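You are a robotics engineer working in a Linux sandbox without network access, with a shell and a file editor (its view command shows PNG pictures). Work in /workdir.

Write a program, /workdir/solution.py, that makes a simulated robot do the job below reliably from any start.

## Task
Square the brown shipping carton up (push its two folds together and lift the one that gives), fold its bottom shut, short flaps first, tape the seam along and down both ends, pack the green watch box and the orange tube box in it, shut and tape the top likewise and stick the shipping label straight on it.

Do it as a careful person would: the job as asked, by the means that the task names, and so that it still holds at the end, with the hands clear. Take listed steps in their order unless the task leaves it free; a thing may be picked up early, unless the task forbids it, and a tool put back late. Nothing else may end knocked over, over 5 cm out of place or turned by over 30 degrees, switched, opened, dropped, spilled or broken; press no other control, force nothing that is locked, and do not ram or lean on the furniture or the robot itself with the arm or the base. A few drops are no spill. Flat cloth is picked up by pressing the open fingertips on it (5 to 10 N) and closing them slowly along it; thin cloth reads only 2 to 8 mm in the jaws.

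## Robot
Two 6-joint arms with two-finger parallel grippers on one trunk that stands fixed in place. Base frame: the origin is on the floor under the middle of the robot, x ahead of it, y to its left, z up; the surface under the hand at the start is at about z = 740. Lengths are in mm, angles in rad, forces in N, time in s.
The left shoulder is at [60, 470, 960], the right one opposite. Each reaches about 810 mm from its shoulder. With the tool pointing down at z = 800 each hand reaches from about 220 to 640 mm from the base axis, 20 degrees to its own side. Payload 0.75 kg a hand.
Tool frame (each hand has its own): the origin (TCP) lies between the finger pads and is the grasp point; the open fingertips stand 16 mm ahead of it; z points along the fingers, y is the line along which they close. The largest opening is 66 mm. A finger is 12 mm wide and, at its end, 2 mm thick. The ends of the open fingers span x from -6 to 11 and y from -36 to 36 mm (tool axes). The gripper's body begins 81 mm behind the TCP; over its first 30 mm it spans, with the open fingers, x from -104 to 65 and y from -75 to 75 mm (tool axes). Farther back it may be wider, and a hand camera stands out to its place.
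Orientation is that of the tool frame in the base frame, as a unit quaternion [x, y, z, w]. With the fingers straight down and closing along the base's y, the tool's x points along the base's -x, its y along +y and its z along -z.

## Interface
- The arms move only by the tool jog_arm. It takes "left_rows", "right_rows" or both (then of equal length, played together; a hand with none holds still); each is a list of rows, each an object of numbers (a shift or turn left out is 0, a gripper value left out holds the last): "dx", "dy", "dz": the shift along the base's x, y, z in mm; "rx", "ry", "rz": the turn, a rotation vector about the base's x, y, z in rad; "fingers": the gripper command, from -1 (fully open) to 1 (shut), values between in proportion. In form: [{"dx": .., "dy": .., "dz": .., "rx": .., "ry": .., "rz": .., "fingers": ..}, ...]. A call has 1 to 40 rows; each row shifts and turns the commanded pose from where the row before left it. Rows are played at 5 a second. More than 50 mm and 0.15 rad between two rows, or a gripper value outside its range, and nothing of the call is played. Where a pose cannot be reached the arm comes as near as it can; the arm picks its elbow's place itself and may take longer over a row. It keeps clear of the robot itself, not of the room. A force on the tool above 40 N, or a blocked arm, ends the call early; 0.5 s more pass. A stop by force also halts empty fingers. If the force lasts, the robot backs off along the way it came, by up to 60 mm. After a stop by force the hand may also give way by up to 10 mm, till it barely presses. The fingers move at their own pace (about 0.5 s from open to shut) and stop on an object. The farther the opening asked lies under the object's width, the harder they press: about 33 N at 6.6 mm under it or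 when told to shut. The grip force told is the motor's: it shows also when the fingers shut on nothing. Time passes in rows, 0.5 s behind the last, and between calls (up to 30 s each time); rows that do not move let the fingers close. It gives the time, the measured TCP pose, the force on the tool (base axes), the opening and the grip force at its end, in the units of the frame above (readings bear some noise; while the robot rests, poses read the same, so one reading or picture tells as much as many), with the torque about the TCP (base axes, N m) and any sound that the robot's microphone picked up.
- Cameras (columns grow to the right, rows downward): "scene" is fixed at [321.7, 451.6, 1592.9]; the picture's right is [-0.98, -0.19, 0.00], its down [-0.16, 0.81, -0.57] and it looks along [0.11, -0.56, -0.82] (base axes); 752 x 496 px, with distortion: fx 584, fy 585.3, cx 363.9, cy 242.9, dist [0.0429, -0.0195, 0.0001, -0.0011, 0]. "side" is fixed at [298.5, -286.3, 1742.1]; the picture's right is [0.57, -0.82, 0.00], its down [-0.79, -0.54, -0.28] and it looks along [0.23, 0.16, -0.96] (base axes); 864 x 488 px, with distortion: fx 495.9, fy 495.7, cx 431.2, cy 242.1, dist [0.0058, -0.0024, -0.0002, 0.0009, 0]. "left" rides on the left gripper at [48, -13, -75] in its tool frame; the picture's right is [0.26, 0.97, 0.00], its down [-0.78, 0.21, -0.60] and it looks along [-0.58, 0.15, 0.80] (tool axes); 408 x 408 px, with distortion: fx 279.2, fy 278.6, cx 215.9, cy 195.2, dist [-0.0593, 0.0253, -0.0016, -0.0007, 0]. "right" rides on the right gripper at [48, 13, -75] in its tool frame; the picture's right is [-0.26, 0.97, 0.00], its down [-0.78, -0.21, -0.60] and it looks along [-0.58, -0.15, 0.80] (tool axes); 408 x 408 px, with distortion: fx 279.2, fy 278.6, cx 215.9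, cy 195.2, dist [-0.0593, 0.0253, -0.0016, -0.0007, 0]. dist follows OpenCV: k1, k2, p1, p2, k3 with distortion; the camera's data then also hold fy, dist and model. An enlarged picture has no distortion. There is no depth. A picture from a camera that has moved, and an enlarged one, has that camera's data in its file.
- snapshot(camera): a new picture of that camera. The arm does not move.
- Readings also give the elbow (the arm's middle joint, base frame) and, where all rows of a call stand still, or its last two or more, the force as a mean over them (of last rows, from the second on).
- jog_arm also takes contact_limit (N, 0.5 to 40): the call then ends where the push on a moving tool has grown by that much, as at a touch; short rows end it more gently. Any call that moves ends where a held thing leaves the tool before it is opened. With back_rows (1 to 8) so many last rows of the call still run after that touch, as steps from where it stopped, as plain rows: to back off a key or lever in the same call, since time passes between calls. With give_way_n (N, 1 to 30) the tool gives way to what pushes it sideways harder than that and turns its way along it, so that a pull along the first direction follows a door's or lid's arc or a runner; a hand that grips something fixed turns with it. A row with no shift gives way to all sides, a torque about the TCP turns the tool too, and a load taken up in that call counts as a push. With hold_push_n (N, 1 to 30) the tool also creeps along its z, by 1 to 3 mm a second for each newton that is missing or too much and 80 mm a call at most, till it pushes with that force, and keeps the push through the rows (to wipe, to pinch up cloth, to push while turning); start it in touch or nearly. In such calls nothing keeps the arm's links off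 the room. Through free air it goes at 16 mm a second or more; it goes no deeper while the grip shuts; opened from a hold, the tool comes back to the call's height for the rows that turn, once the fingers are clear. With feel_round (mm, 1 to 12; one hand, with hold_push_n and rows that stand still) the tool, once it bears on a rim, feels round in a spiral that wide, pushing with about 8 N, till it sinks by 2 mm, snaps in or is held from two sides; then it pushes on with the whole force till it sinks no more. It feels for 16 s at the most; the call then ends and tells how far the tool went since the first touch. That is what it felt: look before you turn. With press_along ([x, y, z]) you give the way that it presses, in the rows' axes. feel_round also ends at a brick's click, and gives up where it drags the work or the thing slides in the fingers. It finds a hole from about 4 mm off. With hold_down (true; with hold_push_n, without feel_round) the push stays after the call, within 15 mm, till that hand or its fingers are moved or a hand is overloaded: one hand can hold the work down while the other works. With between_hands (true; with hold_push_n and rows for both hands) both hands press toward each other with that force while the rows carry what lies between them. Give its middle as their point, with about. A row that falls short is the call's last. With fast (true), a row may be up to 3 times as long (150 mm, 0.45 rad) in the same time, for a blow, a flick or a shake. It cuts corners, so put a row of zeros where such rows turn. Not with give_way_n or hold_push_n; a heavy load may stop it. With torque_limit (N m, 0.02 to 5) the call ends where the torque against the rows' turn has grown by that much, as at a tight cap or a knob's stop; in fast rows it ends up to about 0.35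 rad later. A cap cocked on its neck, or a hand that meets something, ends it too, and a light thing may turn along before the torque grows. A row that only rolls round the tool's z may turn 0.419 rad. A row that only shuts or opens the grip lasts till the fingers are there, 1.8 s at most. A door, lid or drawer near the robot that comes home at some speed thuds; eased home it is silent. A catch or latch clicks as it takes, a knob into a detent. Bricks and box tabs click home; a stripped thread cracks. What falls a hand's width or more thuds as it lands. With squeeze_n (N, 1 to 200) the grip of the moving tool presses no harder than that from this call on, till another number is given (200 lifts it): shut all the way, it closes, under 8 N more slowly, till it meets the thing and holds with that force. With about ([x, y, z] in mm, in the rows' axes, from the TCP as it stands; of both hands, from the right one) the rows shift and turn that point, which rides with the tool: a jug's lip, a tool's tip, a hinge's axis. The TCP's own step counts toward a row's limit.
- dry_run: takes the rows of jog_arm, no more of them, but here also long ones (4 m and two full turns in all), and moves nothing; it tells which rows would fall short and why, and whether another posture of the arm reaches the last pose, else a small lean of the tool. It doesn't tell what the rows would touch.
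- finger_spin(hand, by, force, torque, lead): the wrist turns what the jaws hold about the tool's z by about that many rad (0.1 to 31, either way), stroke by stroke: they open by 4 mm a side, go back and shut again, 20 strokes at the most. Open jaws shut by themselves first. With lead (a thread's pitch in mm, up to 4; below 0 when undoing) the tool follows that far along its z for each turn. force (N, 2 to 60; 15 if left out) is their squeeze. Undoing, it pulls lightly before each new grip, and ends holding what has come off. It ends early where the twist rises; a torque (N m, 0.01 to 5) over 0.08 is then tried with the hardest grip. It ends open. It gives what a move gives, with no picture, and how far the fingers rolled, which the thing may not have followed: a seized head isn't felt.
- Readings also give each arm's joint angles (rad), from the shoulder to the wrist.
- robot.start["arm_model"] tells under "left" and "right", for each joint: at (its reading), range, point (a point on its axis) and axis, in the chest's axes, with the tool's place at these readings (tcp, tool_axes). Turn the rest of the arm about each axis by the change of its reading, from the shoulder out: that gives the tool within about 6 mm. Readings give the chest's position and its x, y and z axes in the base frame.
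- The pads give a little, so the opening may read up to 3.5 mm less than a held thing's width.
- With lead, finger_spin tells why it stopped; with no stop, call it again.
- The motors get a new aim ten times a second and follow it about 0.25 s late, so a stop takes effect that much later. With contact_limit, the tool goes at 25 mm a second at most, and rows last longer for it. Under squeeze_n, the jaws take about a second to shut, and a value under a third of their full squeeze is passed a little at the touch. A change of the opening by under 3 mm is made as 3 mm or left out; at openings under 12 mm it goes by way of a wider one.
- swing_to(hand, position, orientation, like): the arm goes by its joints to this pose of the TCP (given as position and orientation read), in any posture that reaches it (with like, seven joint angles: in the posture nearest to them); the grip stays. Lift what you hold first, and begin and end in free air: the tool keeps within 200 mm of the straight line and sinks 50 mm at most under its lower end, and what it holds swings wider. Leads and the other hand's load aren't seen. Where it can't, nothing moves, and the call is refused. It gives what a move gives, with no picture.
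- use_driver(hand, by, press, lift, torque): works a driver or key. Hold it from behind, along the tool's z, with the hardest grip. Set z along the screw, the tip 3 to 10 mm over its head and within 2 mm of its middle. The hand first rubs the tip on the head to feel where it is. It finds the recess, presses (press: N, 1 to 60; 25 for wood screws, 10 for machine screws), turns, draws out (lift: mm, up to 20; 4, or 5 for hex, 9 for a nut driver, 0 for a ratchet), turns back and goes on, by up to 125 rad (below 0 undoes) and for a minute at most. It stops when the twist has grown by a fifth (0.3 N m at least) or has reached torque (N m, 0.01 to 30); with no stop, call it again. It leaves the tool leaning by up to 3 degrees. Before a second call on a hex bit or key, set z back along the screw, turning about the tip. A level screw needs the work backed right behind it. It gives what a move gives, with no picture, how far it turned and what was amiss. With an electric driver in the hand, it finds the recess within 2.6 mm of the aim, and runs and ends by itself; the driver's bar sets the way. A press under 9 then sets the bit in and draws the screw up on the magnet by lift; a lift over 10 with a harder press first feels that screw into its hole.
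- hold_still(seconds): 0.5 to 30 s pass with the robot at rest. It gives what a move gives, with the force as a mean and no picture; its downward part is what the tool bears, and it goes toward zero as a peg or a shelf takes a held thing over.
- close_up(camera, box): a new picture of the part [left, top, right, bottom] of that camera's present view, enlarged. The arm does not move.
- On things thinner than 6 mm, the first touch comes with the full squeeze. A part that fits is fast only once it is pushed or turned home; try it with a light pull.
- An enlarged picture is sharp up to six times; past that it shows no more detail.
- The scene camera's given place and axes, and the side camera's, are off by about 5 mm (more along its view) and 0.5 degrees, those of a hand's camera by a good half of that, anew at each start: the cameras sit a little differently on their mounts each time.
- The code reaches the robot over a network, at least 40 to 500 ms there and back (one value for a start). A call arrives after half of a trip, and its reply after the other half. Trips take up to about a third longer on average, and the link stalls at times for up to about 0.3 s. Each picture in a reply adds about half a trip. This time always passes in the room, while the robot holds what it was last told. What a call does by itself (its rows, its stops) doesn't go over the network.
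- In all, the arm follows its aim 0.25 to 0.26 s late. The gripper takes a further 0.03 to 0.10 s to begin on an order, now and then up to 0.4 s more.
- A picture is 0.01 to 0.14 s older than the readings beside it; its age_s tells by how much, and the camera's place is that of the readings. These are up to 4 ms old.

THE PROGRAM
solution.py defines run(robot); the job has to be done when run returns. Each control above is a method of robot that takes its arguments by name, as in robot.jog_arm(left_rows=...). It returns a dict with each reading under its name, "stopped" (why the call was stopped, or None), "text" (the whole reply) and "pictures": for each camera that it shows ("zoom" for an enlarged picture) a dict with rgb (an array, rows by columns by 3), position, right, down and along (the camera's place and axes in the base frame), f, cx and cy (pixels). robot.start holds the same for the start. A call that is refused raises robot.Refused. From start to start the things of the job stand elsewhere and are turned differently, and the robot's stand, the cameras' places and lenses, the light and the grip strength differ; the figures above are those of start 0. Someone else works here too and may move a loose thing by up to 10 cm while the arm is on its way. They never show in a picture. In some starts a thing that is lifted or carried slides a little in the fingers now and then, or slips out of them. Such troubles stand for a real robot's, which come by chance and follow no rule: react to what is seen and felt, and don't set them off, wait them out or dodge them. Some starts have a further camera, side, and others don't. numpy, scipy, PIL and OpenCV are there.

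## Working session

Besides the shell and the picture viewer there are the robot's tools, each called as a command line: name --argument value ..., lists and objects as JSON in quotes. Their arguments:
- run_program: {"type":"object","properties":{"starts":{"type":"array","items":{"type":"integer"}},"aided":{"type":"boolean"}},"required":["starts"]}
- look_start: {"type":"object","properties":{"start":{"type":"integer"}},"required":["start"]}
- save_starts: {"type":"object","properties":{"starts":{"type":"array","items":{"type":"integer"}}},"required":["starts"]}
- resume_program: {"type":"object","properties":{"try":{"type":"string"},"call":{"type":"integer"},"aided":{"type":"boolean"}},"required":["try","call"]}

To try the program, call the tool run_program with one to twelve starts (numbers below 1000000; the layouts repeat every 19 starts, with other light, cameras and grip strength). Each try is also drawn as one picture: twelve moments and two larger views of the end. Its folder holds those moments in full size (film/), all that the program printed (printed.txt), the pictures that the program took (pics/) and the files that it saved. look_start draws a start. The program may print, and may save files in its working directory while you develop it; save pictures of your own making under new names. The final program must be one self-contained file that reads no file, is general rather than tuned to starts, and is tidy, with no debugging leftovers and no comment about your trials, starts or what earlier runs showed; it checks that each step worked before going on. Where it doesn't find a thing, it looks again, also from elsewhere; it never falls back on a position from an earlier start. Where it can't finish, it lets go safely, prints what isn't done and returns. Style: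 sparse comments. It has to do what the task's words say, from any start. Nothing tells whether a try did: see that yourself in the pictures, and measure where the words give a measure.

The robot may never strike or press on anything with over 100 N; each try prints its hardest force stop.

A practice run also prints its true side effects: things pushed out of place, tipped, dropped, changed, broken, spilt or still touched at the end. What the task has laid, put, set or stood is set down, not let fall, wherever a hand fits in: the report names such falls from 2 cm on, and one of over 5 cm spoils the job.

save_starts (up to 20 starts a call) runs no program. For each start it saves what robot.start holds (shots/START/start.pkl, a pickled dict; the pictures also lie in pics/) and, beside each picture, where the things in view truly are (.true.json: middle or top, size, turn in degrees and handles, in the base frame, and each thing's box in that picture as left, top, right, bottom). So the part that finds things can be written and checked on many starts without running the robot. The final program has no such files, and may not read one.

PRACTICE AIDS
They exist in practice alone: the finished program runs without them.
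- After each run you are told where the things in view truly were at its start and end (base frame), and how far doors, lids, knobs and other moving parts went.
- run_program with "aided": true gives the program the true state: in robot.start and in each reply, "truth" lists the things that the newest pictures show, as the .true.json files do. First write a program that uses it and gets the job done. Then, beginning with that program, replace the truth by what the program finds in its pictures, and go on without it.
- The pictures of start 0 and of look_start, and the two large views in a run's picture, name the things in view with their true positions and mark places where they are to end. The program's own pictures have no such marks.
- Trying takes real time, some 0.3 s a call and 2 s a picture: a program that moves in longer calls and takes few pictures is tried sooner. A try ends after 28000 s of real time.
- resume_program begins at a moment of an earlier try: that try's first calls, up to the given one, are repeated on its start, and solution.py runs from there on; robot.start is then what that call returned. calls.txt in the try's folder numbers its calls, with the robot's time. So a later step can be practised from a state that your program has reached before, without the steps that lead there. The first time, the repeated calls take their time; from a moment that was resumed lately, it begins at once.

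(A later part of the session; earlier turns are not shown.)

```bash
cd /workdir && cat src/65_shut.py dev/xjob.py dev/exp.py dev/mk.sh dev/lg dev/sim.py
```

```text
class Shutting(Hands):
    def crease(self, side, bend=125):
        """Folds a short flap well into the carton. The back of a finger bears on its edge, which keeps the push upright."""
        rig, right, box = self.rig, self.right, self.carton
        out, slope, beyond = box.hinge(side)[2], 15, 24
        angles = np.r_[np.linspace(box.upper[side], 90 - slope, 6), np.linspace(90, bend, 4)]

        def fold(lean, flip, aside):
            way, R0 = [], rot(rad(lean) * pointing(out, slope - 90)) @ chisel(out, WEDGE + slope, flip)
            R1 = rot(rad(0.7 * lean) * out) @ chisel(out, 90, flip)
            ahead = R0 @ vec(0, flip * math.sin(rad(WEDGE)), math.cos(rad(WEDGE))) * beyond
            for a in angles:
                R = rot(np.interp(a, (90 - slope, bend), (0, 1)) * unrot(R1 @ R0.T)) @ R0
                turn = rot(-rad(max(0, a - 90 + slope)) * box.hinge(side)[1])
                way.append(with_point(vec(0, -2 * flip, 16), box.on_flap(side, a, FLAP, aside)[0] + turn @ ahead, R))
            return [(way[0][0] + 20 * Z, R0)] + way

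        sign = 1 if side == FAR else -1
        options = [(sign * l, f, sign * y) for l in (20, 30, 10, 0) for y in (0, -12, 12, -24) for f in (1, -1)]
        others = np.delete(box.panels(), [side, 4 + side], 0)
        option, way, q = self.choose(right, fold, options, self.around(right, ('carton',), [others]), -4, opening=0)
        right.tip = TIP
        self.travel(right, q, SHUT)
        rig.settle(right)
        for a, pose in zip(angles, way[1:]):
            rig.move({right: [pose]}, loads={right: -3 * Z}, step=8)
            self.note('fold %d' % a)
        rig.move({right: way[-2:-5:-1]}, loads={right: 0 * Z}, step=12)
        self.leave(right, 30 * Z, 70 * Z)
        box.upper[side] = 65
        self.note('creased')

    def nip(self, side):
        """Squeezes a folded short flap against its wall."""
        rig, right, box = self.rig, self.right, self.carton
        hinge, along, out, _ = box.hinge(side)

        def straddle(lean, flip, aside):
            R = rot(rad(lean) * out) @ frame(-Z, flip * out)
            return [with_point(TIP, hinge + aside * along + x * out + z * Z, R) for x, z in ((-22, 55), (-24, -34), (-3, -34))]

        sign = 1 if side == FAR else -1
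        options = [(sign * l, f, sign * y) for l in (18, 26, 10, 0) for y in (0, -12, 12) for f in (1, -1)]
        others = np.delete(box.panels(), [side, 4 + side], 0)
        option, way, q = self.choose(right, straddle, options, self.around(right, ('carton',), [others]), -4, opening=[60, 60, 14])
        self.travel(right, q, 1 - 60 / 33)
        rig.settle(right)
        rig.move({right: way[1:2]}, loads={right: -3 * Z}, step=10)
        self.note('astride')
        for t in (0.33, 0.66, 1):
            rig.move({right: [(way[1][0] + t * (way[2][0] - way[1][0]), None)]}, {right: 1 - (60 - 48 * t) / 33}, step=4, squeeze_n=14, rest=2)
            self.note('nip %.1f' % t)
        rig.move({right: way[1:2]}, {right: 1 - 60 / 33}, {right: 0 * Z}, step=8, squeeze_n=200)
        rig.move({right: way[:1]}, step=15)
        self.note('nipped')

    def fold_short_flaps(self):
        """Each hand folds one; then the right hand's two fingers hold both."""
        rig, left, right, box = self.rig, self.left, self.right, self.carton
        left.tip, right.tip = TIP, TIP
        long_flaps = box.panels()[[5, 7]]

        def arc(side, last):
            return np.linspace(box.upper[side], last, 7)

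        y = -20

        def near(style, heading, pitch, flip):
            R = style(box.heading(heading), pitch, flip)
            return [with_point(TIP, box.on_flap(NEAR, a, 50, -y, CARD + off)[0], R)
                    for a, off in [(box.upper[NEAR], 25)] + [(a, 1) for a in arc(NEAR, 102)]]

        def far(lean, flip):
            R = frame(pointing(box.R[:, 1], 90 - lean), flip * box.R[:, 0])
            tip = vec(0, 34 * flip, 16)
            points = [box.on_flap(FAR, box.upper[FAR], r, y, CARD + 12)[0] for r in (100, 52)]
            points += [box.on_flap(FAR, a, 52, y, CARD + 1)[0] for a in arc(FAR, 90)] + [box.at(34, y, -2)]
            return [with_point(tip, P, R) for P in points]

        option, folding, q = self.choose(right, far, [(l, f) for l in (12, 20, 4, 28) for f in (1, -1)],
                                         self.around(right, ('carton', 'arm'), [long_flaps]), opening=66)
        right.tip = vec(0, 34 * option[1], 16)
        holder = placed(hand_solids('right', 66), *folding[-1])
        _, pressing, ql = self.choose(left, near, [(s, h, p, f) for s, p in ((fork, 34), (chisel, 45)) for h in (-15, -25, -35) for f in (-1, 1)],
                                      self.around(left, ('carton', 'arm'), [long_flaps]), opening=0, at_end=holder)
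        self.travel(right, q, OPEN)
        self.travel(left, ql, SHUT)
        rig.move({right: [folding[1]]}, step=15)
        rig.settle(left, right)
        self.note('ready')
        loads = {arm: [-box.on_flap(side, a, 0)[1] * 2.5 * min(1, a / 60) for a in arc(side, 90)] for arm, side in ((left, NEAR), (right, FAR))}
        for i in range(7):
            rig.move({left: [pressing[1 + i]], right: [folding[2 + i]]}, loads={a: f[i] for a, f in loads.items()}, step=8)
            self.note('fold %d' % i)
        self.note('folded')
        rig.move({right: folding[-1:]}, step=5, rest=1)
        box.upper[[FAR, NEAR]] = 90
        self.note('slid')
        rig.move({left: [(left.goal[0] + 25 * Z - 50 * left.goal[1][:, 2], None)], right: [(None, None)]}, loads={left: 0 * Z, right: -5 * Z}, step=12)
        self.note('held')

    def fold_long_flaps(self):
        rig, left, right, box = self.rig, self.left, self.right, self.carton

        def arc(side):
            return np.linspace(box.upper[side], 90, 8)

        def first(x, heading, pitch, flip):
            R = chisel(box.heading(heading), pitch, flip)
            points = [box.on_flap(LEFT, box.upper[LEFT], 50, -x, CARD + 25)[0]] + [box.on_flap(LEFT, a, 50, -x, CARD + 1)[0] for a in arc(LEFT)]
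            return [with_point(TIP, P, R) for P in points]

        _, way, q = self.choose(left, first, [(x, h, p, f) for p in (40, 48) for x in (-60, -75) for h in (-75, -60, -90) for f in (1, -1)],
                                self.around(left, ('carton',)), opening=0)
        self.travel(left, q)
        rig.settle(left)
        rig.move({left: way[1:]}, loads={left: [-box.on_flap(LEFT, a, 0)[1] * (1 + max(0, a) / 15) for a in arc(LEFT)]}, step=8)
        rig.move({left: [(None, None)]}, loads={left: -12 * Z}, rest=2)
        box.upper[LEFT] = 90
        self.note('left flap')
        self.leave(right, 30 * Z, -110 * right.goal[1][:, 2])
        self.note('right off')

        def second(x, heading, pitch, flip):
            R = frame(pointing(box.heading(heading), pitch), flip * box.R[:, 1])
            tip = vec(0, -24 * flip, 16)
            points = [box.on_flap(RIGHT, box.upper[RIGHT], r, x, CARD + 14)[0] for r in (100, 52)]
            return [with_point(tip, P, R) for P in points + [box.on_flap(RIGHT, a, 52, x, CARD + 1)[0] for a in arc(RIGHT)]]

        option, way, q = self.choose(right, second, [(x, h, p, f) for x in (50, 70) for h, p in ((0, 90), (180, 80), (0, 78), (0, 66)) for f in (1, -1)],
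                                     self.around(right, ('carton',)), opening=46)
        right.tip = vec(0, -24 * option[3], 16)
        self.travel(right, q, -0.4)
        rig.move({right: way[1:2]}, step=15)
        rig.move({right: way[2:]}, loads={right: [-box.on_flap(RIGHT, a, 0)[1] * (2 + max(0, a) / 25) for a in arc(RIGHT)]}, step=8)
        rig.move({right: [(None, None)]}, loads={right: -11 * Z}, rest=2)
        box.upper[RIGHT] = 90
        self.note('right flap')
        self.leave(left, 20 * Z)

    def hold_seam(self):
        rig, left, right, box = self.rig, self.left, self.right, self.carton

        def palm(heading, flip):
            R = chisel(box.heading(heading), 35, flip)
            return [with_point(TIP, box.at(-72, -16, CARD + 2 + up), R) for up in (20, 0)]

        _, way, q = self.choose(left, palm, [(h, f) for h in (-80, -65, -90) for f in (1, -1)], self.around(left, ('carton',)), opening=0)
        self.travel(left, q)
        rig.settle(left)
        rig.move({left: way[1:]}, step=6)
        rig.move({left: [(None, None)]}, loads={left: -14 * Z}, rest=2)
        self.leave(right, 20 * Z, 60 * Z)
        self.note('seam held')


class Counting:
    def __init__(self, robot, n=0):
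        self.robot, self.n, self.start, self.Refused = robot, n, robot.start, robot.Refused

    def __getattr__(self, name):
        f = getattr(self.robot, name)
        def call(**k):
            self.n += 1
            return f(**k)
        return call


def tblock(t, grow=0):
    return block(vec(*t['centre']), rot_z(rad(t['yaw'])), vec(*t['size']) + grow)


class Truthful:
    def note(self, tag=''):
        c = self.true_carton(False)
        loc = (lambda a: (a.point - c.p) @ c.R) if c else (lambda a: a.point)
        print('%-10s t=%.0f' % (tag, self.rig.last['time_s']), *[v for a in (self.left, self.right) if not c or norm(loc(a)) < 330 for v in (a.name[0].upper(), np.round(loc(a)).astype(int), np.round(a.force).astype(int))], 'op %.1f' % self.right.opening,
              *((np.round(c.p).astype(int), 'yaw %.0f tilt %.0f skew %.0f' % (np.degrees(np.arctan2(c.R[1, 0], c.R[0, 0])), np.degrees(np.arccos(c.R[2, 2])), c.skew), np.round(np.nan_to_num(c.upper, nan=999)).astype(int), np.round(np.nan_to_num(c.lower, nan=999)).astype(int)) if c else (angs(), [TR['carton'].get(k) for k in ('centre', 'yaw', 'tilt')])))
        if tag in getattr(self, 'shots', ()):
            self.rig.look('scene')

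    def chosen(self, arm, way_for, best):
        print('  choose', arm.name, way_for.__name__, 'room %.1f' % best[0], tuple(getattr(o, '__name__', o) for o in best[1]), best[3])
        if best[0] < 8:
            things, how = self.asked; q = best[3]; T = things(*best[1]) if callable(things) else things
            for i, pose in enumerate(best[2]):
                q, room = arm.solve(*pose, q); parts = arm_solids(arm, q, np.broadcast_to(how.get('opening'), len(best[2]))[i]); k = how.get('skip', 0)
                g = gaps(parts[k:], T); h = gaps(parts[:-2], TRUNK) - 10; j = gaps(T, parts[k:]).argmin()
                if min(g.min(), h.min(), 150 * room, 150 * (abs(q[4]) - 0.25)) < best[0] + 4 or room < 0:
                    print('     pose', i, pose[0], 'q', q, 'room %.2f' % room, 'part', g.argmin() + k, 'gap %.1f' % g.min(), 'to', T[j, :8].mean(0), 'trunk', h.argmin(), '%.1f' % h.min())

    def choose(self, arm, way_for, options, things, least=2, **how):
        self.asked = things, how
        return super().choose(arm, way_for, options, things, least, **how)

    def true_carton(self, look=True):
        if look:
            for n in self.rig.fixed: self.rig.look(n)
        if SIM: return self.carton
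        t = lambda n, k: vec(*TR['carton ' + n][k])
        try:
            f, b = vec(*TR['carton']['centre']), t('back wall', 'centre')
            down = unit(t('left wall', 'axis')); ex = unit(t('left wall', 'pivot') - t('back wall', 'pivot'))
        except KeyError:
            return None
        a = lambda n: TR.get('carton ' + n + ' flap', {}).get('now', np.nan)
        bottom, top = ([a(w + ' ' + e) for w in ('left', 'front', 'right', 'back')] for e in ('bottom', 'top'))
        if abs(down[2]) < 0.7: return None
        R = frame(down, np.cross(down, ex)); skew = 90 - ang('left wall')
        if down[2] < 0:
            R = R * (-1, 1, -1); skew = -skew
            bottom, top = [[v[2], v[1], v[0], v[3]] for v in (top, bottom)]
        return Carton((f + b) / 2 + 53 * R[:, 2], R, skew, bottom, top)

    def see_things(self):
        for n in self.rig.fixed: self.rig.look(n)
        TR.setdefault('red tape gun', dict(centre=[495, -510, 769], yaw=10, size=[307, 125, 58]))
        self.things = {'table': solids(corners((285, 1100), (-900, 900), (300, TABLE))), 'leaflet': solids(corners((760, 960), (-370, 30), (740, 1010))),
                       'feeder': block(vec(630, 140, 777), np.eye(3), (122, 122, 78)), 'board': tblock(TR['order board']),
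                       'green': tblock(TR['green watch box']), 'orange': tblock(TR['orange tube box'])}
        self.see_gun()
        self.flat = true_flat()
        self.place = 405, -85, 0.0

    def see_gun(self):
        g = TR['red tape gun']; self.gun = vec(*g['centre']), rot_z(rad(g['yaw']))
        self.things['gun'] = placed(GUN, *self.gun)
        return self.gun

    def see_raised_flap(self):
        self.rig.look('scene')
        return true_flat(), (44 if SIM else -ang('back bottom flap'))

    def see_carton(self):
        c = self.true_carton()
        c.upper = np.where(np.isnan(c.upper), self.carton.upper, c.upper); c.lower = np.where(np.isnan(c.lower), self.carton.lower, c.lower)
        self.carton = c.but(R=rot_z(math.atan2(c.R[1, 0], c.R[0, 0])))
        self.note('seen')

    def drag0(self):
        rig, Rr = self.rig, self.right
        W = lambda *p: on_table(self.flat, vec(*p)); Rr.tip = TIP
        RD = fork(rot_z(self.flat[2])[:, 1], 90); pd = lambda *p: with_point(TIP, W(*p), RD)
        self.travel(Rr, Rr.solve(*pd(170, 0, 120), QNEAR)[0], OPEN)
        rig.move({Rr: [pd(170, 0, 20)]}); rig.settle(Rr)
        rig.move({Rr: [pd(170, 0, 12)]}, loads={Rr: -8 * Z})
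        rig.move({Rr: [pd(160, 42, 12)]}, step=8)
        p, R = Rr.pose; rig.move({Rr: [(p + 5 * Z, R)]}, loads={Rr: 0 * Z}, step=2); rig.move({Rr: [pd(200, 0, 150)]})
        self.flat = true_flat() + (vec(36, 8, 0) if SIM else 0)


SIM = False


def xrun(robot, cls, stages, state=None, calib=None):
    """Runs the stages, with a checkpoint after each."""
    robot = Counting(robot)
    job = cls(robot); rig = job.rig
    rig.heard(robot.start)
    done = []
    if calib:
        d = pickle.loads(calib)
        for h, a in rig.arms.items():
            a.err, a.mount = d['err'][h], d['mount'][h]
        rig.fixed_err = d['fixed_err']
    if state:
        d = pickle.loads(zlib.decompress(state))
        robot.n, done = d['n'], d['done']
        for k, v in d['TR'].items(): TR.setdefault(k, v)
        for h, a in rig.arms.items():
            a.__dict__.update(d['arms'][h]); a.read(robot.start) if not SIM else None
        rig.fixed_err = d['fixed_err']; rig.fixed = {}
        for n, c in d['fixed'].items():
            cam = Camera.__new__(Camera); cam.__dict__.update(c); cam.rgb = np.zeros(c['shape'], np.uint8); rig.fixed[n] = cam
        for k, v in d['job'].items():
            setattr(job, k, Carton(**v[1]) if isinstance(v, tuple) and len(v) == 2 and isinstance(v[0], str) and v[0] == 'Carton' else v)
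        if SIM:
            for a in rig.arms.values(): robot.robot.sync(a)
    for i, name in enumerate(stages):
        if i < len(done): continue
        print('==', i, name, 't=%.0f' % rig.last['time_s'], 'calls', robot.n)
        try:
            eval('job.' + name + ('' if name.endswith(')') else '()'))
        except Trouble as e:
            print('TROUBLE', e); job.note('trouble')
            if SIM: raise
            return job
        done.append(name)
        plain = {k: ('Carton', v.__dict__) if isinstance(v, Carton) else v for k, v in job.__dict__.items() if k not in ('rig', 'left', 'right', 'shots')}
        d = dict(n=robot.n, done=done, TR=TR, arms={h: a.__dict__ for h, a in rig.arms.items()}, fixed_err=rig.fixed_err, job=plain,
                 fixed={n: dict(c.__dict__, rgb=None, shape=c.rgb.shape) for n, c in rig.fixed.items()})
        open('ck%02d.pkl' % i, 'wb').write(zlib.compress(pickle.dumps(d)))
    return job
class Job(Truthful, Squaring, Shutting):
    shots = ('fold 45', 'fold 125', 'folded', 'held', 'left flap', 'right flap', 'seam held')


def run(robot):
    xrun(robot, Job, ['see_things', 'drag0', 'raise_flap', 'pinch_flap', 'open_walls', 'stand_up', 'see_carton', 'shift_carton(job.place)', 'see_carton', 'crease(FAR)', 'see_carton', 'nip(FAR)', 'see_carton', 'crease(NEAR)', 'see_carton', 'nip(NEAR)', 'see_carton'], STATE, CALIB)
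#!/bin/bash
# mk.sh [start with stored calibration | -] [run stage]   (embeds the checkpoint after that stage)
cd /workdir; cat src/[0-8]*.py dev/xlib.py dev/xjob.py > solution.py
python3 - "$@" >> solution.py <<'P'
import sys,glob,pickle,zlib
a=sys.argv[1:]
print('CALIB =', repr(open('/workdir/v/calib%s.pkl'%a[0],'rb').read()) if a and a[0]!='-' else None)
if len(a)>2:
    d=sorted(glob.glob('/workdir/runs/%s*'%a[1]))[-1]; b=open(d+'/ck%02d.pkl'%int(a[2]),'rb').read()
    print('STATE =',repr(b)); s=pickle.loads(zlib.decompress(b)); sys.stderr.write('resume %s call %d after %s\n'%(d.split('/')[-1],s['n'],s['done'][-1]))
else: print('STATE = None')
P
cat dev/exp.py >> solution.py; python3 -m py_compile solution.py
#!/bin/bash
d=$(ls -d /workdir/runs/${1}* | tail -1); cat $d/log.txt; tail -12 $d/printed.txt
# kinematic stub: runs solution.py's run() without physics
import sys,pickle,json,glob,numpy as np
from scipy.spatial.transform import Rotation
src=open('/workdir/solution.py').read(); G={'__name__':'sol'}
import os; os.chdir('/tmp'); exec(compile(src,'solution.py','exec'),G)
s=int(sys.argv[1]) if len(sys.argv)>1 else 0
class Robot:
    class Refused(Exception): pass
    def __init__(self):
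        self.start=pickle.load(open('/workdir/shots/%d/start.pkl'%s,'rb')); T={}
        for f in glob.glob('/workdir/shots/%d/pics/*.true.json'%s):
            for t in json.load(open(f))['things']: T[t['name']]=t
        self.start['truth']=list(T.values()); self.r=dict(self.start); self.r['stopped']=None; self.r['text']=''
    def jog_arm(self,**k):
        rig=G['RIG']
        for h,a in rig.arms.items():
            if h+'_rows' in k:
                q=a.goal_q; p,R=a.chain(q)[:2]
                self.r[h+'_position']=p; self.r[h+'_orientation']=Rotation.from_matrix(R).as_quat(); self.r[h+'_joint angles']=np.insert(q,2,0)
                n=len(k[h+'_rows'])
                f=k[h+'_rows'][-1].get('fingers')
                if f is not None: self.r[h+'_opening']=max(2.2,33*(1-f))
        self.r['time_s']+=0.2*n+0.7
        return dict(self.r)
    def sync(self,a):
        h=a.name; q=a.goal_q; p,R=a.chain(q)[:2]
        self.r[h+'_position']=p; self.r[h+'_orientation']=Rotation.from_matrix(R).as_quat(); self.r[h+'_joint angles']=np.insert(q,2,0); self.r[h+'_opening']=a.opening
    def snapshot(self,camera): return dict(pictures=self.start['pictures'],text='')
    def hold_still(self,seconds): return dict(self.r)
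    def close_up(self,camera,box): return dict(pictures={'zoom':self.start['pictures'][camera]},text='')
R0=G['Rig'].__init__
def init(self,robot): R0(self,robot); G['RIG']=self
G['Rig'].__init__=init
G['SIM']=True
try: G['run'](Robot())
finally: print('\n'.join(G['_log']))
```

resume_program --try "036_start0" --call 61 --aided true

```text
start 0: the program ran to its end; ended at 184 s after 60 calls; force stops 0; side effects: none; picture: runs/039_start0/film.png
truly, at the start (base frame, mm): brown shipping carton middle [430.0, -148.0, 742.0], turned -90.0 degrees; green watch box middle [455.0, 100.0, 770.0], turned -77.0 degrees; brown shipping carton inside top [383.0, -148.0, 818.0], turned -90.0 degrees; orange tube box middle [483.0, 223.0, 768.0], turned 162.0 degrees; shipping label middle [604.0, 140.0, 815.0], turned -90.0 degrees; brown shipping carton left bottom flap middle [343.0, -118.0, 748.0], turned to 0.0 degrees (shut 90.0, open 0.0); brown shipping carton front bottom flap middle [339.0, -148.0, 742.0], turned to 0.0 degrees (shut 90.0, open 0.0); brown shipping carton left wall middle [430.0, -118.0, 748.0], turned to 2.0 degrees (shut 90.0, open 0.0); brown shipping carton back bottom flap middle [340.0, -298.0, 751.0], turned to 0.0 degrees (shut 90.0, open 0.0); order board middle [420.0, 170.0, 744.0], turned -90.0 degrees; brown shipping carton back wall middle [431.0, -298.0, 751.0], turned to 178.0 degrees (shut 90.0, open 0.0); brown shipping carton left top flap middle [517.0, -117.0, 748.0], turned to 0.0 degrees (shut 90.0, open 0.0); brown shipping carton front top flap middle [522.0, -147.0, 742.0], turned to 0.0 degrees (shut 90.0, open 0.0); brown shipping carton back top flap middle [523.0, -297.0, 751.0], turned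 to 0.0 degrees (shut 90.0, open 0.0)
truly, at the end (base frame, mm): brown shipping carton middle [423.0, 3.0, 869.0], turned 171.0 degrees; green watch box middle [455.0, 100.0, 770.0], turned -77.0 degrees; brown shipping carton inside top [410.0, -73.0, 916.0], turned 171.0 degrees; orange tube box middle [483.0, 223.0, 768.0], turned 162.0 degrees; shipping label middle [604.0, 140.0, 815.0], turned -90.0 degrees; brown shipping carton right bottom flap middle [339.0, -63.0, 916.0], turned to 93.4 degrees (shut 90.0, open 0.0); brown shipping carton front bottom flap middle [423.0, 4.0, 960.0], turned to -1.4 degrees (shut 90.0, open 0.0); brown shipping carton right wall middle [302.0, -56.0, 869.0], turned to 87.4 degrees (shut 90.0, open 0.0); brown shipping carton back bottom flap middle [388.0, -172.0, 951.0], turned to -40.7 degrees (shut 90.0, open 0.0); brown shipping carton back wall middle [392.0, -148.0, 869.0], turned to 92.6 degrees (shut 90.0, open 0.0); brown shipping carton left bottom flap middle [475.0, -82.0, 917.0], turned to 91.5 degrees (shut 90.0, open 0.0); brown shipping carton right top flap middle [302.0, -55.0, 782.0], turned to 0.0 degrees (shut 90.0, open 0.0); brown shipping carton left wall middle [513.0, -90.0, 869.0], turned to 87.4 degrees (shut 90.0, open 0.0); brown shipping carton front top flap middle [423.0, 2.0, 778.0], turned to 0.7 degrees (shut 90.0, open 0.0); brown shipping carton back top flap middle [392.0, -147.0, 778.0], turned to 1.2 degrees (shut 90.0, open 0.0); brown shipping carton left top flap middle [513.0, -90.0, 782.0], turned to -0.0 degrees (shut 90.0, open 0.0)
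truly, parts that move: brown shipping carton left bottom flap turns from 90 (shut) to 0 (open) degrees: 0 at the start, 0 to 166.9 on the way, 91.5 at the end; brown shipping carton front bottom flap turns from 90 (shut) to 0 (open) degrees: 0 at the start, -5.8 to 0.1 on the way, -1.4 at the end; brown shipping carton left wall turns from 90 (shut) to 0 (open) degrees: 2 at the start, 2 to 87.8 on the way, 87.4 at the end; brown shipping carton back bottom flap turns from 90 (shut) to 0 (open) degrees: 0 at the start, -40.7 to 0 on the way, -40.7 at the end; brown shipping carton back wall turns from 90 (shut) to 0 (open) degrees: 178 at the start, 92.2 to 178 on the way, 92.6 at the end; brown shipping carton left top flap turns from 90 (shut) to 0 (open) degrees: 0 at the start, 0 to 0 on the way, -0 at the end; brown shipping carton front top flap turns from 90 (shut) to 0 (open) degrees: 0 at the start, 0 to 4.2 on the way, 0.7 at the end; brown shipping carton back top flap turns from 90 (shut) to 0 (open) degrees: 0 at the start, -2.1 to 2.3 on the way, 1.2 at the end
```

```bash
cd /workdir && dev/lg | grep -v "  pose" | cut -c1-260
```

```text
== 9 crease(FAR) t=108 calls 61
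  choose right fold room 4.4 (30, -1, -24) [ 0.8  0.3  1.4 -0.4  0.6 -0.9]
fold 0     t=115 R [127 -17  67] [0 1 2] op 0.0 [401 -82 922] yaw 1 tilt 0 skew 12 [  0   0   0 -41] [0 1 0 0]
fold 15    t=117 R [122 -16  64] [5 4 2] op 0.0 [388 -80 922] yaw 1 tilt 0 skew 12 [  2   0   0 -41] [0 1 0 0]
fold 30    t=118 R [113 -15  64] [6 3 4] op 0.0 [382 -81 922] yaw 1 tilt 0 skew 13 [ 10   0   0 -41] [0 1 0 0]
fold 45    t=119 R [100 -12  61] [4 2 8] op 0.0 [382 -81 922] yaw 1 tilt 0 skew 13 [ 20  -2   0 -41] [0 1 0 0]
fold 60    t=121 R [84 -7 53] [ 0  0 13] op 0.0 [382 -76 922] yaw 1 tilt 0 skew 12 [ 34  -6   0 -41] [ 0  4  0 -2]
fold 75    t=122 R [61 -9 21] [1 1 7] op 0.0 [396 -58 922] yaw -11 tilt 0 skew 4 [ 65  -2   0 -41] [0 1 0 0]
fold 90    t=123 R [ 58 -10   3] [-1 -3  4] op 0.0 [396 -60 922] yaw -12 tilt 0 skew 3 [ 87  -2   0 -41] [0 0 0 2]
fold 101   t=124 R [ 59 -10  -9] [-2 -3  3] op 0.0 [396 -60 922] yaw -12 tilt 0 skew 2 [102  -2   0 -41] [0 0 0 2]
fold 113   t=125 R [ 61 -11 -20] [-3 -3  4] op 0.0 [395 -60 922] yaw -12 tilt 0 skew 2 [116  -2   0 -41] [0 0 0 2]
fold 125   t=126 R [ 64 -11 -31] [-4 -3  5] op 0.0 [396 -60 922] yaw -12 tilt 0 skew 2 [129  -2   0 -41] [0 0 0 2]
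creased    t=130 R [ 49 -10  66] [ 0  0 -2] op 0.0 [402 -64 922] yaw -12 tilt 0 skew 3 [ 68  -1   0 -41] [0 1 0 1]
== 10 see_carton t=130 calls 77
seen       t=130 R [ 49 -10  66] [ 0  0 -2] op 0.0 [402 -64 922] yaw -12 tilt 0 skew 3 [ 68  -1   0 -41] [0 1 0 1]
== 11 nip(FAR) t=130 calls 79
  choose right straddle room 11.9 (18, -1, 12) [ 0.7  0.7  0.9  0.2  1.4 -0.7]
astride    t=137 R [ 81  12 -35] [1 0 4] op 59.9 [403 -62 922] yaw -12 tilt 0 skew 3 [123  -1   0 -41] [0 1 0 1]
nip 0.3    t=138 R [ 88  13 -39] [-3 -2  2] op 44.0 [398 -64 922] yaw -11 tilt 0 skew 3 [133  -1   0 -41] [0 1 0 1]
  NOTE stopped in row 4 (right hand): the held thing left the tool; the commanded pose is now the measured one
nip 0.7    t=140 R [ 96  12 -39] [3 3 1] op 28.1 [398 -65 922] yaw -9 tilt 0 skew 5 [147  -1   0 -41] [0 1 0 1]
  NOTE stopped in row 5 (right hand): the held thing left the tool; the commanded pose is now the measured one
nip 1.0    t=142 R [104  11 -40] [-4 -2 -2] op 11.8 [396 -68 925] yaw -9 tilt 2 skew 5 [167  -1   0 -41] [0 1 0 1]
nipped     t=146 R [84 15 52] [-4 -3 -2] op 60.3 [400 -69 922] yaw -9 tilt 0 skew 3 [127  -1   0 -41] [0 1 0 1]
== 12 see_carton t=146 calls 87
seen       t=146 R [84 15 52] [-4 -3 -2] op 60.3 [400 -69 922] yaw -9 tilt 0 skew 3 [127  -1   0 -41] [0 1 0 1]
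== 13 crease(NEAR) t=146 calls 89
  choose right fold room 13.3 (-20, 1, 12) [ 0.8  0.4  1.3  0.7  1.5 -0.4]
fold 0     t=152 R [-129   -2   66] [0 0 1] op 0.0 [400 -69 922] yaw -9 tilt 0 skew 3 [127  -1   0 -41] [0 1 0 1]
fold 15    t=154 R [-124   -3   64] [-4 -4  0] op 0.0 [412 -72 922] yaw -9 tilt 0 skew 3 [104  -1   2 -41] [0 1 0 1]
fold 30    t=155 R [-110   -5   62] [-5 -4  6] op 0.0 [414 -70 922] yaw -10 tilt 0 skew 2 [ 92  -1  14 -41] [0 2 0 0]
fold 45    t=156 R [-88  -5  53] [-3 -3  6] op 0.0 [414 -70 922] yaw -10 tilt 0 skew 2 [ 92  -1  32 -41] [0 2 0 0]
fold 60    t=158 R [-66  -6  35] [-2 -3  5] op 0.0 [406 -68 926] yaw -9 tilt 2 skew 3 [ 92  -1  54 -41] [0 1 0 1]
fold 75    t=159 R [-69  -5  18] [-3 -2  4] op 0.0 [414 -70 922] yaw -9 tilt 0 skew 3 [ 92  -1  64 -41] [0 1 0 1]
fold 90    t=161 R [-66  -6   4] [5 3 4] op 0.0 [414 -70 922] yaw -9 tilt 0 skew 3 [ 92  -1  84 -41] [0 2 0 1]
fold 101   t=162 R [-67  -6  -6] [4 4 5] op 0.0 [414 -70 922] yaw -9 tilt 0 skew 3 [ 92  -1  99 -41] [0 1 0 1]
fold 113   t=163 R [-71  -5 -16] [4 4 4] op 0.0 [414 -70 922] yaw -9 tilt 0 skew 3 [ 92  -1 116 -41] [0 1 0 1]
fold 125   t=164 R [-73  -5 -26] [4 5 5] op 0.0 [414 -70 922] yaw -9 tilt 0 skew 3 [ 92  -1 131 -41] [0 1 0 1]
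creased    t=168 R [-64  -6  70] [ 0  0 -2] op 0.0 [410 -71 922] yaw -9 tilt 0 skew 3 [ 92  -1  68 -41] [0 1 0 1]
== 14 see_carton t=168 calls 107
seen       t=168 R [-64  -6  70] [ 0  0 -2] op 0.0 [410 -71 922] yaw -9 tilt 0 skew 3 [ 92  -1  68 -41] [0 1 0 1]
== 15 nip(NEAR) t=168 calls 109
  choose right straddle room 12.7 (-18, 1, -12) [ 1.   0.3  1.5  0.1  1.1 -0.5]
astride    t=176 R [-80  10 -32] [0 0 4] op 59.9 [410 -70 922] yaw -9 tilt 0 skew 3 [ 92  -1 121 -41] [0 1 0 1]
nip 0.3    t=177 R [-85  11 -35] [3 3 1] op 43.7 [410 -72 922] yaw -9 tilt 0 skew 3 [ 92  -1 131 -41] [0 1 0 1]
nip 0.7    t=179 R [-93  11 -35] [3 4 1] op 28.9 [410 -72 922] yaw -9 tilt 0 skew 3 [ 92  -1 144 -41] [0 1 0 1]
nip 1.0    t=180 R [-101   12  -36] [3 5 0] op 12.6 [411 -72 922] yaw -9 tilt 0 skew 3 [ 92  -1 165 -41] [0 1 0 1]
nipped     t=183 R [-80  13  51] [ 1  0 -2] op 60.3 [408 -72 922] yaw -9 tilt 0 skew 3 [ 92  -1  93 -41] [0 1 0 1]
== 16 see_carton t=183 calls 119
seen       t=183 R [-80  13  51] [ 1  0 -2] op 60.3 [408 -72 922] yaw -9 tilt 0 skew 3 [ 92  -1  93 -41] [0 1 0 1]
```

```bash
cd /workdir
ls runs/030_start0 | head -20; ls runs/028_start0; cat dev/xlib.py; cat src/30_flat.py
```

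```text
calls.txt
film
film.png
log.txt
pics
printed.txt
solution.py
calls.txt
film
film.png
log.txt
pics
printed.txt
solution.py


import pickle, time, zlib
np.set_printoptions(precision=1, suppress=True, linewidth=200)
_log = []


def print(*a):
    _log.append(' '.join(str(x) for x in a))
    open('log.txt', 'w').write('\n'.join(_log) + '\n')


TR = {}
_heard = Rig.heard


def heard(self, r):
    for t in (r.get('truth') or []):
        TR[t['name'].replace('brown shipping ', '')] = t
    if 'left_position' in r:
        self.last = r
        self.calls = getattr(self, 'calls', 0) + 1
        extra = [l for l in r['text'].split('\n') if not l.startswith(('left_', 'right_', 'chest', 'time_s', 'left joints', 'right joints', 'truth'))]
        if any(extra) and self.calls > 1:
            print('  NOTE', ' / '.join(extra)[:260])
    return _heard(self, r)


Rig.heard = heard


def show(rig, arm, tag=''):
    p, R = arm.pose
    print(tag, arm.name[0], 't=%.0f' % rig.last['time_s'], p, 'lag', arm.goal[0] - p, 'a%.1f' % np.degrees(norm(unrot(R @ arm.goal[1].T))), 'F', arm.force, 'op', arm.opening)


def state(tag=''):
    s = ' '.join('%s=%.0f' % (''.join(w[0] for w in n.split()[1:]), t['now']) for n, t in sorted(TR.items()) if 'now' in t)
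    c = TR.get('carton', {})
    print(tag, '|', c.get('centre'), c.get('yaw'), c.get('tilt'), s)


def true_flat():
    c = TR['carton']; a = rad(c['yaw'])
    return vec(c['centre'][0] - 105 * math.cos(a), c['centre'][1] - 105 * math.sin(a), a)


DOWN = frame(-Z, Y)
PARK = {'left': vec(330, 430, 1050), 'right': vec(330, -560, 1080)}


def park(rig, *arms):
    rig.sweep({a: [a.solve(PARK[a.name], DOWN, vec(0, 0, 1.5, 0, 1.5, 0))[0]] for a in arms})


def xcalibrate(rig):
    pose = true_flat(); rng = np.random.default_rng(1); sights = []
    park(rig, rig.left, rig.right)
    for n in list(rig.fixed):
        cam = rig.look(n); m = match_flat(cam, free_view(rig, cam), pose, 9)
        print(n, m and len(m[0]))
        if m: sights.append((n, cam, m))
    for arm in (rig.left, rig.right):
        views = choose_views(arm, on_table(pose, vec(180, 0, 0)), 6, rng)
        home = arm.goal_q
        while views:
            q = views.pop(int(np.argmin([abs(v - arm.goal_q).sum() for v in views])))
            rig.sweep({arm: [q] if way_clear(arm, arm.goal_q, q) else [home, q]})
            cam = rig.look(arm.name); m = match_flat(cam, free_view(rig, cam), pose, 48)
            show(rig, arm, m and len(m[0]))
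            if m: sights.append((arm.name, cam, m))
        park(rig, arm)
    pose, mis = adjust(rig, pose, sights, 0.1)
    print(pose, np.round(mis, 2).tolist())
    for a in (rig.left, rig.right):
        print(np.degrees(a.err[:6]), a.err[6:9], np.degrees(a.err[9:11]), a.err[11:14], np.degrees(a.err[14:]))
    print(rig.fixed_err)
    for a in (rig.left, rig.right): a.goal_q = a.goal_q
    pickle.dump(dict(err={h: a.err for h, a in rig.arms.items()}, mount={h: a.mount for h, a in rig.arms.items()}, fixed_err=rig.fixed_err, fixed={n: dict(c.__dict__, rgb=None, shape=c.rgb.shape) for n, c in rig.fixed.items()}), open('calib.pkl', 'wb'))
    return pose


def xrig(robot, calib=None):
    rig = Rig(robot); rig.heard(robot.start)
    if calib:
        d = pickle.loads(calib)
        for h, a in rig.arms.items():
            a.err, a.mount = d['err'][h], d['mount'][h]
        rig.fixed_err = d['fixed_err']
        for n, c in d['fixed'].items():
            cam = Camera.__new__(Camera); cam.__dict__.update(c); cam.rgb = np.zeros(c['shape'], np.uint8); rig.fixed[n] = cam
    return rig


JL = []


def jlog(rig, arm):
    """commanded-minus-read joint angles against the joint torques that the wrench reading implies"""
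    qa = arm.joints(*arm.aim, arm.q)[0]
    R0 = arm.chain(arm.q)[1]
    Jw = np.array([unrot(arm.chain(arm.q + 1e-4 * e)[1] @ R0.T) for e in np.eye(6)]).T / 1e-4
    tau = arm.force @ arm.jacobian(arm.q, np.zeros(3)) / 1000 + np.array(rig.last[arm.name + '_torque']) @ Jw
    JL.append((arm.name, qa - arm.q - arm.sag(arm.q), tau, arm.q))
    pickle.dump(JL, open('jl.pkl', 'wb'))


def ang(n):
    return TR['carton ' + n]['now']


def tip_pose(P, R, t):
    return np.asarray(P, float) - R @ t, R


QNEAR = vec(0.6, 0.4, 1.3, 0, 1.2, 0)


def angs():
    return ' '.join('%s=%.0f' % (''.join(w[0] for w in n.split()[1:]), t['now']) for n, t in sorted(TR.items()) if 'now' in t and (abs(t['now']) > 0.5 and 'back wall' not in n))


def begin(rig, ways, grips=None):
    qs = {}
    for arm, way in ways.items():
        q, room = arm.posture(way)
        print('posture', arm.name, q, 'room %.2f' % room)
        qs[arm] = [q]
    why = rig.sweep(qs, grips)
    for arm in ways:
        if abs(arm.q - qs[arm][0]).max() > 0.15: print('  POSTURE OFF', arm.name, arm.q, why)


def warmth(cam, blur=0.7):
    rgb = cam.rgb.astype(np.float32)
    return cv2.GaussianBlur(rgb[..., 0] - rgb[..., 2], (0, 0), blur)


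def sample(image, uv, order=1):
    return map_coordinates(image, [uv[..., 1], uv[..., 0]], order=order)


def flat_outline():
    """Points on the flat carton's edges and their inward normals. x runs from the low fold to the raised one."""
    edges = [((0, -49), (0, 49), (1, 0)), ((SPAN, -53), (SPAN, 53), (-1, 0))]
    for s in (1, -1):
        edges += [((3, 129 * s), (147, 129 * s), (0, -s)), ((153, 129 * s), (357, 129 * s), (0, -s)),
                  ((3, 56 * s), (3, 125 * s), (1, 0)), ((357, 56 * s), (357, 129 * s), (-1, 0)),
                  ((147, 56 * s), (147, 125 * s), (-1, 0)), ((153, 56 * s), (153, 125 * s), (1, 0))]
    rows = []
    for a, b, n in edges:
        for x, y in np.linspace(a, b, int(math.dist(a, b) / 7) + 2)[1:-1]:
            rows.append([x, y, CARD if x < SHORT and abs(y) > 128 else min(12.2, 7 + x * 5.2 / SHORT), *n, 0])
    return np.array(rows)[:, :3], np.array(rows)[:, 3:]


def on_table(pose, P):
    return vec(pose[0], pose[1], TABLE) + P @ rot_z(pose[2]).T


def find_steps(cam, image, free, P, inward, along, reach, least=12):
    """Where the picture steps up across each model edge point: pixels, normals, and which were found."""
    u = cam.project(P)
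    t = cam.project(P + along) - u
    t /= np.linalg.norm(t, axis=1, keepdims=True) + 1e-9
    n = np.c_[-t[:, 1], t[:, 0]]
    n *= np.sign(((cam.project(P + inward) - u) * n).sum(1))[:, None]
    s = np.arange(-reach - 1, reach + 1.1, 0.5)
    line = u[:, None] + s[:, None] * n[:, None]
    f = sum(sample(image, line + k * t[:, None]) for k in (-1, 0, 1)) / 3
    ok = sample(free, line, 0) > 0
    g = (f[:, 4:] - f[:, :-4]) * (ok[:, 4:] & ok[:, :-4])
    i, r = np.clip(g.argmax(1), 1, g.shape[1] - 2), np.arange(len(u))
    a, b, c = g[r, i - 1], g[r, i], g[r, i + 1]
    d = s[2:-2][i] + 0.5 * np.clip(0.5 * (a - c) / np.minimum(a - 2 * b + c, -1e-6), -1, 1)
    return u + d[:, None] * n, n, (b > least) & (a > 0) & (c > 0) & ok[:, len(s) // 2]


def free_view(rig, cam, margin=5):
    own = [arm for arm in rig.arms.values() if norm(arm.pose[0] - cam.pos) < 120]
    free = ~paint(cam, np.concatenate([arm_solids(arm)[:FINGERS if arm in own else None] for arm in rig.arms.values()]), margin)
    free[:2] = free[-2:] = free[:, :2] = free[:, -2:] = False
    return free.astype(np.uint8)


def match_flat(cam, free, pose, wide):
    """Fits the flat carton's outline in one picture, up to wide pixels from where it is expected."""
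    E, N = flat_outline()
    P, N = on_table(pose, E), N @ rot_z(pose[2]).T
    image, soft = warmth(cam), warmth(cam, 1.5)
    u, inner, outer = cam.project(P), cam.project(P + 3 * N), cam.project(P - 3 * N)
    middle = cam.K[:2, 2]
    shifts = corners(*[np.arange(-wide, wide + 1, 3)] * 2, (0,))[:, None, :2]
    best = -1, None
    for a in np.radians(np.arange(-8, 9, 2)) * min(1, wide / 30):
        def turned(uv):
            return (uv - middle) @ rot_z(a)[:2, :2].T + middle + shifts
        A, B = turned(inner), turned(outer)
        score = (np.clip(sample(soft, A, 0) - sample(soft, B, 0), -10, 30) * sample(free, A, 0) * sample(free, B, 0)).sum(1)
        if score.max() > best[0]:
            best = score.max(), turned(u)[score.argmax()]

    def moved(x):
        return cam.at(cam.pos + x[:3], rot(x[3:] / 300) @ cam.R)

    if best[1] is None or cam.inside(u).sum() < 30:
        return None
    seen = cam.inside(u)
    x = least_squares(lambda x: np.r_[(moved(x).project(P[seen]) - best[1][seen]).ravel(), 2 * x[:3]], np.zeros(6)).x
    for reach in (8, 6, 4, 3, 2):
        q, n, good = find_steps(moved(x), image, free, P, N, np.cross(N, Z), reach)
        if good.sum() < 40:
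            return None
        x = least_squares(lambda x: np.r_[((moved(x).project(P[good]) - q[good]) * n[good]).sum(1), 0.02 * x],
                          x, loss='cauchy', f_scale=0.6).x
    good &= abs(((moved(x).project(P) - q) * n).sum(1)) < 1.2
    if good.sum() < max(40, 0.55 * (sample(free, moved(x).project(P), 0) > 0).sum()):
        return None
    return E[good], q[good], n[good]


def hand_clear(arm, q, floor=TABLE + 125, far=650):
    p, R = arm.place(q)
    P = p + hand_solids(arm.name, 66)[:, :8].reshape(-1, 3) @ R.T
    return P[:, 2].min() > floor and P[:, 0].min() > 175 and (P[:, 0] - 0.5 * (P[:, 2] - floor)).max() < far


def way_clear(arm, q0, q1, **limits):
    return all(hand_clear(arm, q0 + (q1 - q0) * t, **limits) for t in np.linspace(0, 1, 14)[1:])


ERR_SPREAD = np.r_[[rad(3.5)] * 6, [5.0] * 3, [rad(0.4)] * 2, [2.0] * 3, [rad(0.3)] * 3]


def choose_views(arm, target, count, rng):
    """Postures whose camera looks at target and which together tell most about the arm's errors."""
    views = []
    for _ in range(4000):
        along = rot_z(rng.uniform(-math.pi, math.pi)) @ rot_y(rng.uniform(0, 0.85)) @ -Z
        C = frame(along, rng.normal(size=3))
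        R = C @ arm.mount[1].T
        p = target - rng.uniform(290, 380) * (along - 0.12 * C[:, 1]) - R @ arm.mount[0]
        q, room = arm.solve(p, R, vec(0.8, 0.3, 1.2, 0, 1.2, 0))
        if room > 0.02 and q[4] > 0.4 and abs(q[3]) < 1.5 and hand_clear(arm, q, TABLE + 145, 630):
            p0, R0 = arm.camera(q)
            moves = [arm.camera(q, arm.err + 0.01 * d) for d in np.diag(ERR_SPREAD)]
            J = np.array([np.r_[p1 - p0, 300 * unrot(R1 @ R0.T)] for p1, R1 in moves]).T / 0.01
            views.append((q, J.T @ J))
            if len(views) > 120:
                break
    chosen, known = [], np.eye(17)
    while views and len(chosen) < count:
        q, gain = views.pop(int(np.argmax([np.linalg.slogdet(known + g)[1] for _, g in views])))
        chosen.append(q)
        known = known + gain
    return chosen


def adjust(rig, pose, sights, pull=0.0):
    """Fits the arms' and cameras' errors and the carton's pose to all edge points; gives the misfit of each picture."""
    names = list(rig.fixed)
    spread = np.r_[ERR_SPREAD, ERR_SPREAD, np.tile([4, 4, 4, rad(0.4), rad(0.4), rad(0.4)], len(names)), 100, 100, 1]
    if pull:
        spread[-3:] = pull, pull, pull / 100

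    def misfits(x):
        x, out = x * spread, []
        for name, cam, (E, q, n) in sights:
            if name in HANDS:
                k = 17 * HANDS.index(name)
                cam = cam.at(*rig.arms[name].camera(cam.q, x[k:k + 17]))
            else:
                k = 34 + 6 * names.index(name)
                cam = rig.corrected(name, cam, x[k:k + 6])
            out.append(((cam.project(on_table(pose + x[-3:], E)) - q) * n).sum(1))
        return out

    x = np.r_[rig.left.err, rig.right.err, np.ravel([rig.fixed_err[n] for n in names]), 0, 0, 0] / spread
    for loss in ('linear', 'soft_l1'):
        x = least_squares(lambda x: np.r_[np.concatenate(misfits(x)), x * 1.0], x, loss=loss, f_scale=1.0, max_nfev=12).x
    out, x = misfits(x), x * spread
    rig.left.err, rig.right.err = x[:17], x[17:34]
    rig.fixed_err = dict(zip(names, x[34:-3].reshape(-1, 6)))
    return pose + x[-3:], [float(np.sqrt(np.mean(e ** 2))) for e in out]
```

```bash
cd /workdir && cat runs/030_start0/log.txt | cut -c1-200 | tail -60; G=0.7 dev/mont.py 2 750 '*_scene' 2>&1 | tail -1; cat dev/mont.py; ls runs/039_start0/pics | head -50
```

```text
posture right [-0.3 -0.   2.3  0.7  0.4 -1.2] room 0.03
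posture left [ 0.8  0.9  0.9  0.6  0.9 -2.6] room 0.11
at roller [ 645.1 -537.3  772.4] phi -1 ctr off [-2.0, 1.0, -2.0] h off [-2.0, -0.0, -1.0] F [ 1.  -1.3 -2.7] T [0.07, -0.09, 0.04] op 65.9 FL [ 4.  -3.6 -2.3] [430.0, -148.0, 742.0] []
shut roller [ 644.9 -536.4  771.4] phi -0 ctr off [-1.0, -1.0, -1.0] h off [-1.0, -3.0, -1.0] F [ 0.8 -1.7 -0.4] T [0.22, -0.19, 0.2] op 21.8 FL [ 3.9 -3.3 -2.2] [430.0, -148.0, 742.0] []
lifted roller [ 640.5 -532.1 1009.4] phi 1 ctr off [-1.0, -0.0, -2.0] h off [-1.0, -2.0, -1.0] F [ 0.5 -0.4 -6.2] T [-0.17, 0.16, -0.04] op 21.8 FL [ 2.1 -2.8 -2.4] [430.0, -148.0, 742.0] []
posture right [ 0.2 -0.1  1.9  1.   1.1  1.2] room 0.19
upright roller [ 444.8 -252.4  893.9] phi 71 ctr off [-1.0, 4.0, -1.0] h off [-0.0, 2.0, -1.0] F [-3.7 -0.9 -5.3] T [-0.08, 0.08, -0.11] op 21.8 FL [ 1.9 -2.4 -1.6] [430.0, -148.0, 742.0] []
press 70 16 roller [ 472.5 -247.1  765.3] phi 70 ctr off [0.0, 3.0, -1.0] h off [-0.0, 2.0, -1.0] F [ 0.7  0.4 10.5] T [0.03, -0.26, 0.08] op 21.8 FL [-2.1  2.9  9.3] [431.0, -149.0, 742.0] []
moved roller [ 404.7 -253.5  765.5] phi 70 ctr off [0.0, 2.0, -1.0] h off [-0.0, 2.0, -1.0] F [3.9 0.4 6.1] T [0.17, -0.39, 0.12] op 21.8 FL [-3.2  2.7 11.2] [431.0, -149.0, 742.0] []
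up roller [ 397.2 -250.3  796.5] phi 71 ctr off [0.0, 2.0, -2.0] h off [0.0, 2.0, -1.0] F [ 0.7  0.3 -6.9] T [-0.01, 0.12, -0.09] op 21.8 FL [-2.   3.3 11.9] [431.0, -149.0, 742.0] []
press 45 8 roller [ 471.8 -251.   763.9] phi 44 ctr off [1.0, 2.0, 0.0] h off [-1.0, 1.0, -1.0] F [-1.2 -1.1  5.3] T [0.18, -0.63, 0.06] op 21.8 FL [-2.2  2.5  9.6] [431.0, -149.0, 742.0] []
moved roller [ 402.  -254.6  763.6] phi 45 ctr off [1.0, 2.0, 0.0] h off [-1.0, 0.0, -2.0] F [2.9 0.5 1.1] T [0.13, -0.73, 0.08] op 21.8 FL [-2.5  2.7 10.3] [431.0, -149.0, 742.0] []
up roller [ 396.9 -250.9  796.7] phi 45 ctr off [0.0, 2.0, -2.0] h off [0.0, 0.0, -2.0] F [ 1.4  0.2 -7.4] T [0.11, 0.28, 0.08] op 21.8 FL [-1.6  2.5 11.1] [431.0, -149.0, 742.0] []
press 22 8 roller [ 472.5 -251.6  758.5] phi 22 ctr off [1.0, 1.0, 1.0] h off [0.0, 0.0, -3.0] F [-2.4 -0.7  5. ] T [0.09, -0.94, -0.08] op 21.8 FL [-0.3  0.4  9.2] [431.0, -149.0, 742.0] []
  NOTE right hand out of reach, approached as far as the arm can: row 6 (row 6: the arm would meet the robot's body; short by 4.0 mm and 0.0 rad)
moved roller [ 447.5 -253.3  754.9] phi 23 ctr off [1.0, 1.0, 2.0] h off [-1.0, -0.0, -5.0] F [ 3.6 -0.4  4.3] T [-0.04, -0.83, 0.11] op 22.2 FL [-1.3  2.  10.5] [431.0, -149.0, 742.0] []
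  NOTE right hand out of reach, approached as far as the arm can: row 1 (row 1: the arm would meet the robot's body; short by 9.0 mm and 0.017 rad)
up roller [ 445.5 -253.8  754.3] phi 23 ctr off [2.0, 1.0, 3.0] h off [0.0, -0.0, -5.0] F [ 1.3  0.  -2. ] T [0.16, -0.92, 0.08] op 22.2 FL [-0.8  1.7 10.3] [431.0, -149.0, 742.0] []
press 105 10 roller [ 443.2 -254.9  756.2] phi 104 ctr off [1.0, -10.0, 4.0] h off [1.0, 15.0, 1.0] F [3.  0.  3.2] T [-0.16, 0.37, 0.12] op 21.8 FL [0.1 0.  9.4] [431.0, -149.0, 742.0] []
moved roller [ 379.6 -258.5  754.2] phi 106 ctr off [1.0, -12.0, 5.0] h off [1.0, 17.0, 0.0] F [ 6.1  0.5 -1.8] T [-0.08, 0.25, 0.13] op 21.8 FL [-0.7  1.2 10.1] [431.0, -149.0, 742.0] []
up roller [ 370.7 -251.   797.1] phi 108 ctr off [1.0, -11.0, 5.0] h off [1.0, 16.0, 1.0] F [ 1.1  0.7 -7. ] T [0.13, -0.13, -0.1] op 21.8 FL [-0.4  0.9 10.5] [431.0, -149.0, 742.0] []
press 70 10 roller [ 382.6 -253.7  758.5] phi 72 ctr off [-1.0, -12.0, 3.0] h off [1.0, 15.0, -0.0] F [-0.3  0.4  4.2] T [-0.11, 0.0, 0.1] op 21.8 FL [ 0.2 -0.2  9.1] [431.0, -149.0, 742.0] []
moved roller [ 440.9 -253.1  754.8] phi 74 ctr off [-2.0, -14.0, 5.0] h off [1.0, 18.0, 0.0] F [-4.6 -0.4  1.5] T [-0.2, 0.12, -0.11] op 21.8 FL [-0.6  0.3  9.7] [431.0, -149.0, 742.0] []
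up roller [ 446.8 -250.8  794.7] phi 73 ctr off [-2.0, -15.0, 5.0] h off [1.0, 17.0, 0.0] F [ 0.9  0.5 -7. ] T [0.14, 0.1, -0.14] op 21.8 FL [-1.6  1.8 10.4] [431.0, -149.0, 742.0] []
8 (1500, 1980)
#!/usr/bin/env python3
import sys,glob,os
from PIL import Image, ImageDraw
# mont.py cols width pattern...
cols=int(sys.argv[1]); W=int(sys.argv[2])
run=sorted(glob.glob('/workdir/runs/*'))[-1]
fs=[]
for p in sys.argv[3:]:
    if p.startswith('@'):
        run=sorted(glob.glob('/workdir/runs/'+p[1:]+'*'))[-1]; continue
    fs+=sorted(glob.glob(p if p.startswith('/') else run+'/'+(p if '/' in p else 'pics/'+p)+('' if p.endswith(('png','jpg')) else '*.png')))
ims=[]
if not fs: Image.new('RGB',(8,8)).save('/workdir/v/a.png'); sys.exit('no pictures')
for f in fs:
    a=Image.open(f).convert('RGB'); h=int(W*0.66) if os.environ.get('SQ') is None else W
    s=min(W/a.size[0],h/a.size[1]); a=a.resize((int(a.size[0]*s),int(a.size[1]*s)),Image.LANCZOS)
    if os.environ.get('G'): a=a.point(lambda v:int(255*(v/255)**float(os.environ['G'])))
    ImageDraw.Draw(a).text((3,3),os.path.basename(f)[:-4],fill=(0,255,255)); ims.append(a)
rows=(len(ims)+cols-1)//cols
im=Image.new('RGB',(W*cols,h*rows))
for k,a in enumerate(ims): im.paste(a,((k%cols)*W,(k//cols)*h))
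im.save('/workdir/v/a.png'); print(len(ims),im.size)
081_side.json
081_side.png
089_scene.json
089_scene.png
097_scene.json
097_scene.png
100_scene.json
100_scene.png
101_side.json
101_side.png
112_scene.json
112_scene.png
113_side.json
113_side.png
123_scene.json
123_scene.png
130_scene.json
130_scene.png
133_scene.json
133_scene.png
134_side.json
134_side.png
146_scene.json
146_scene.png
147_side.json
147_side.png
```

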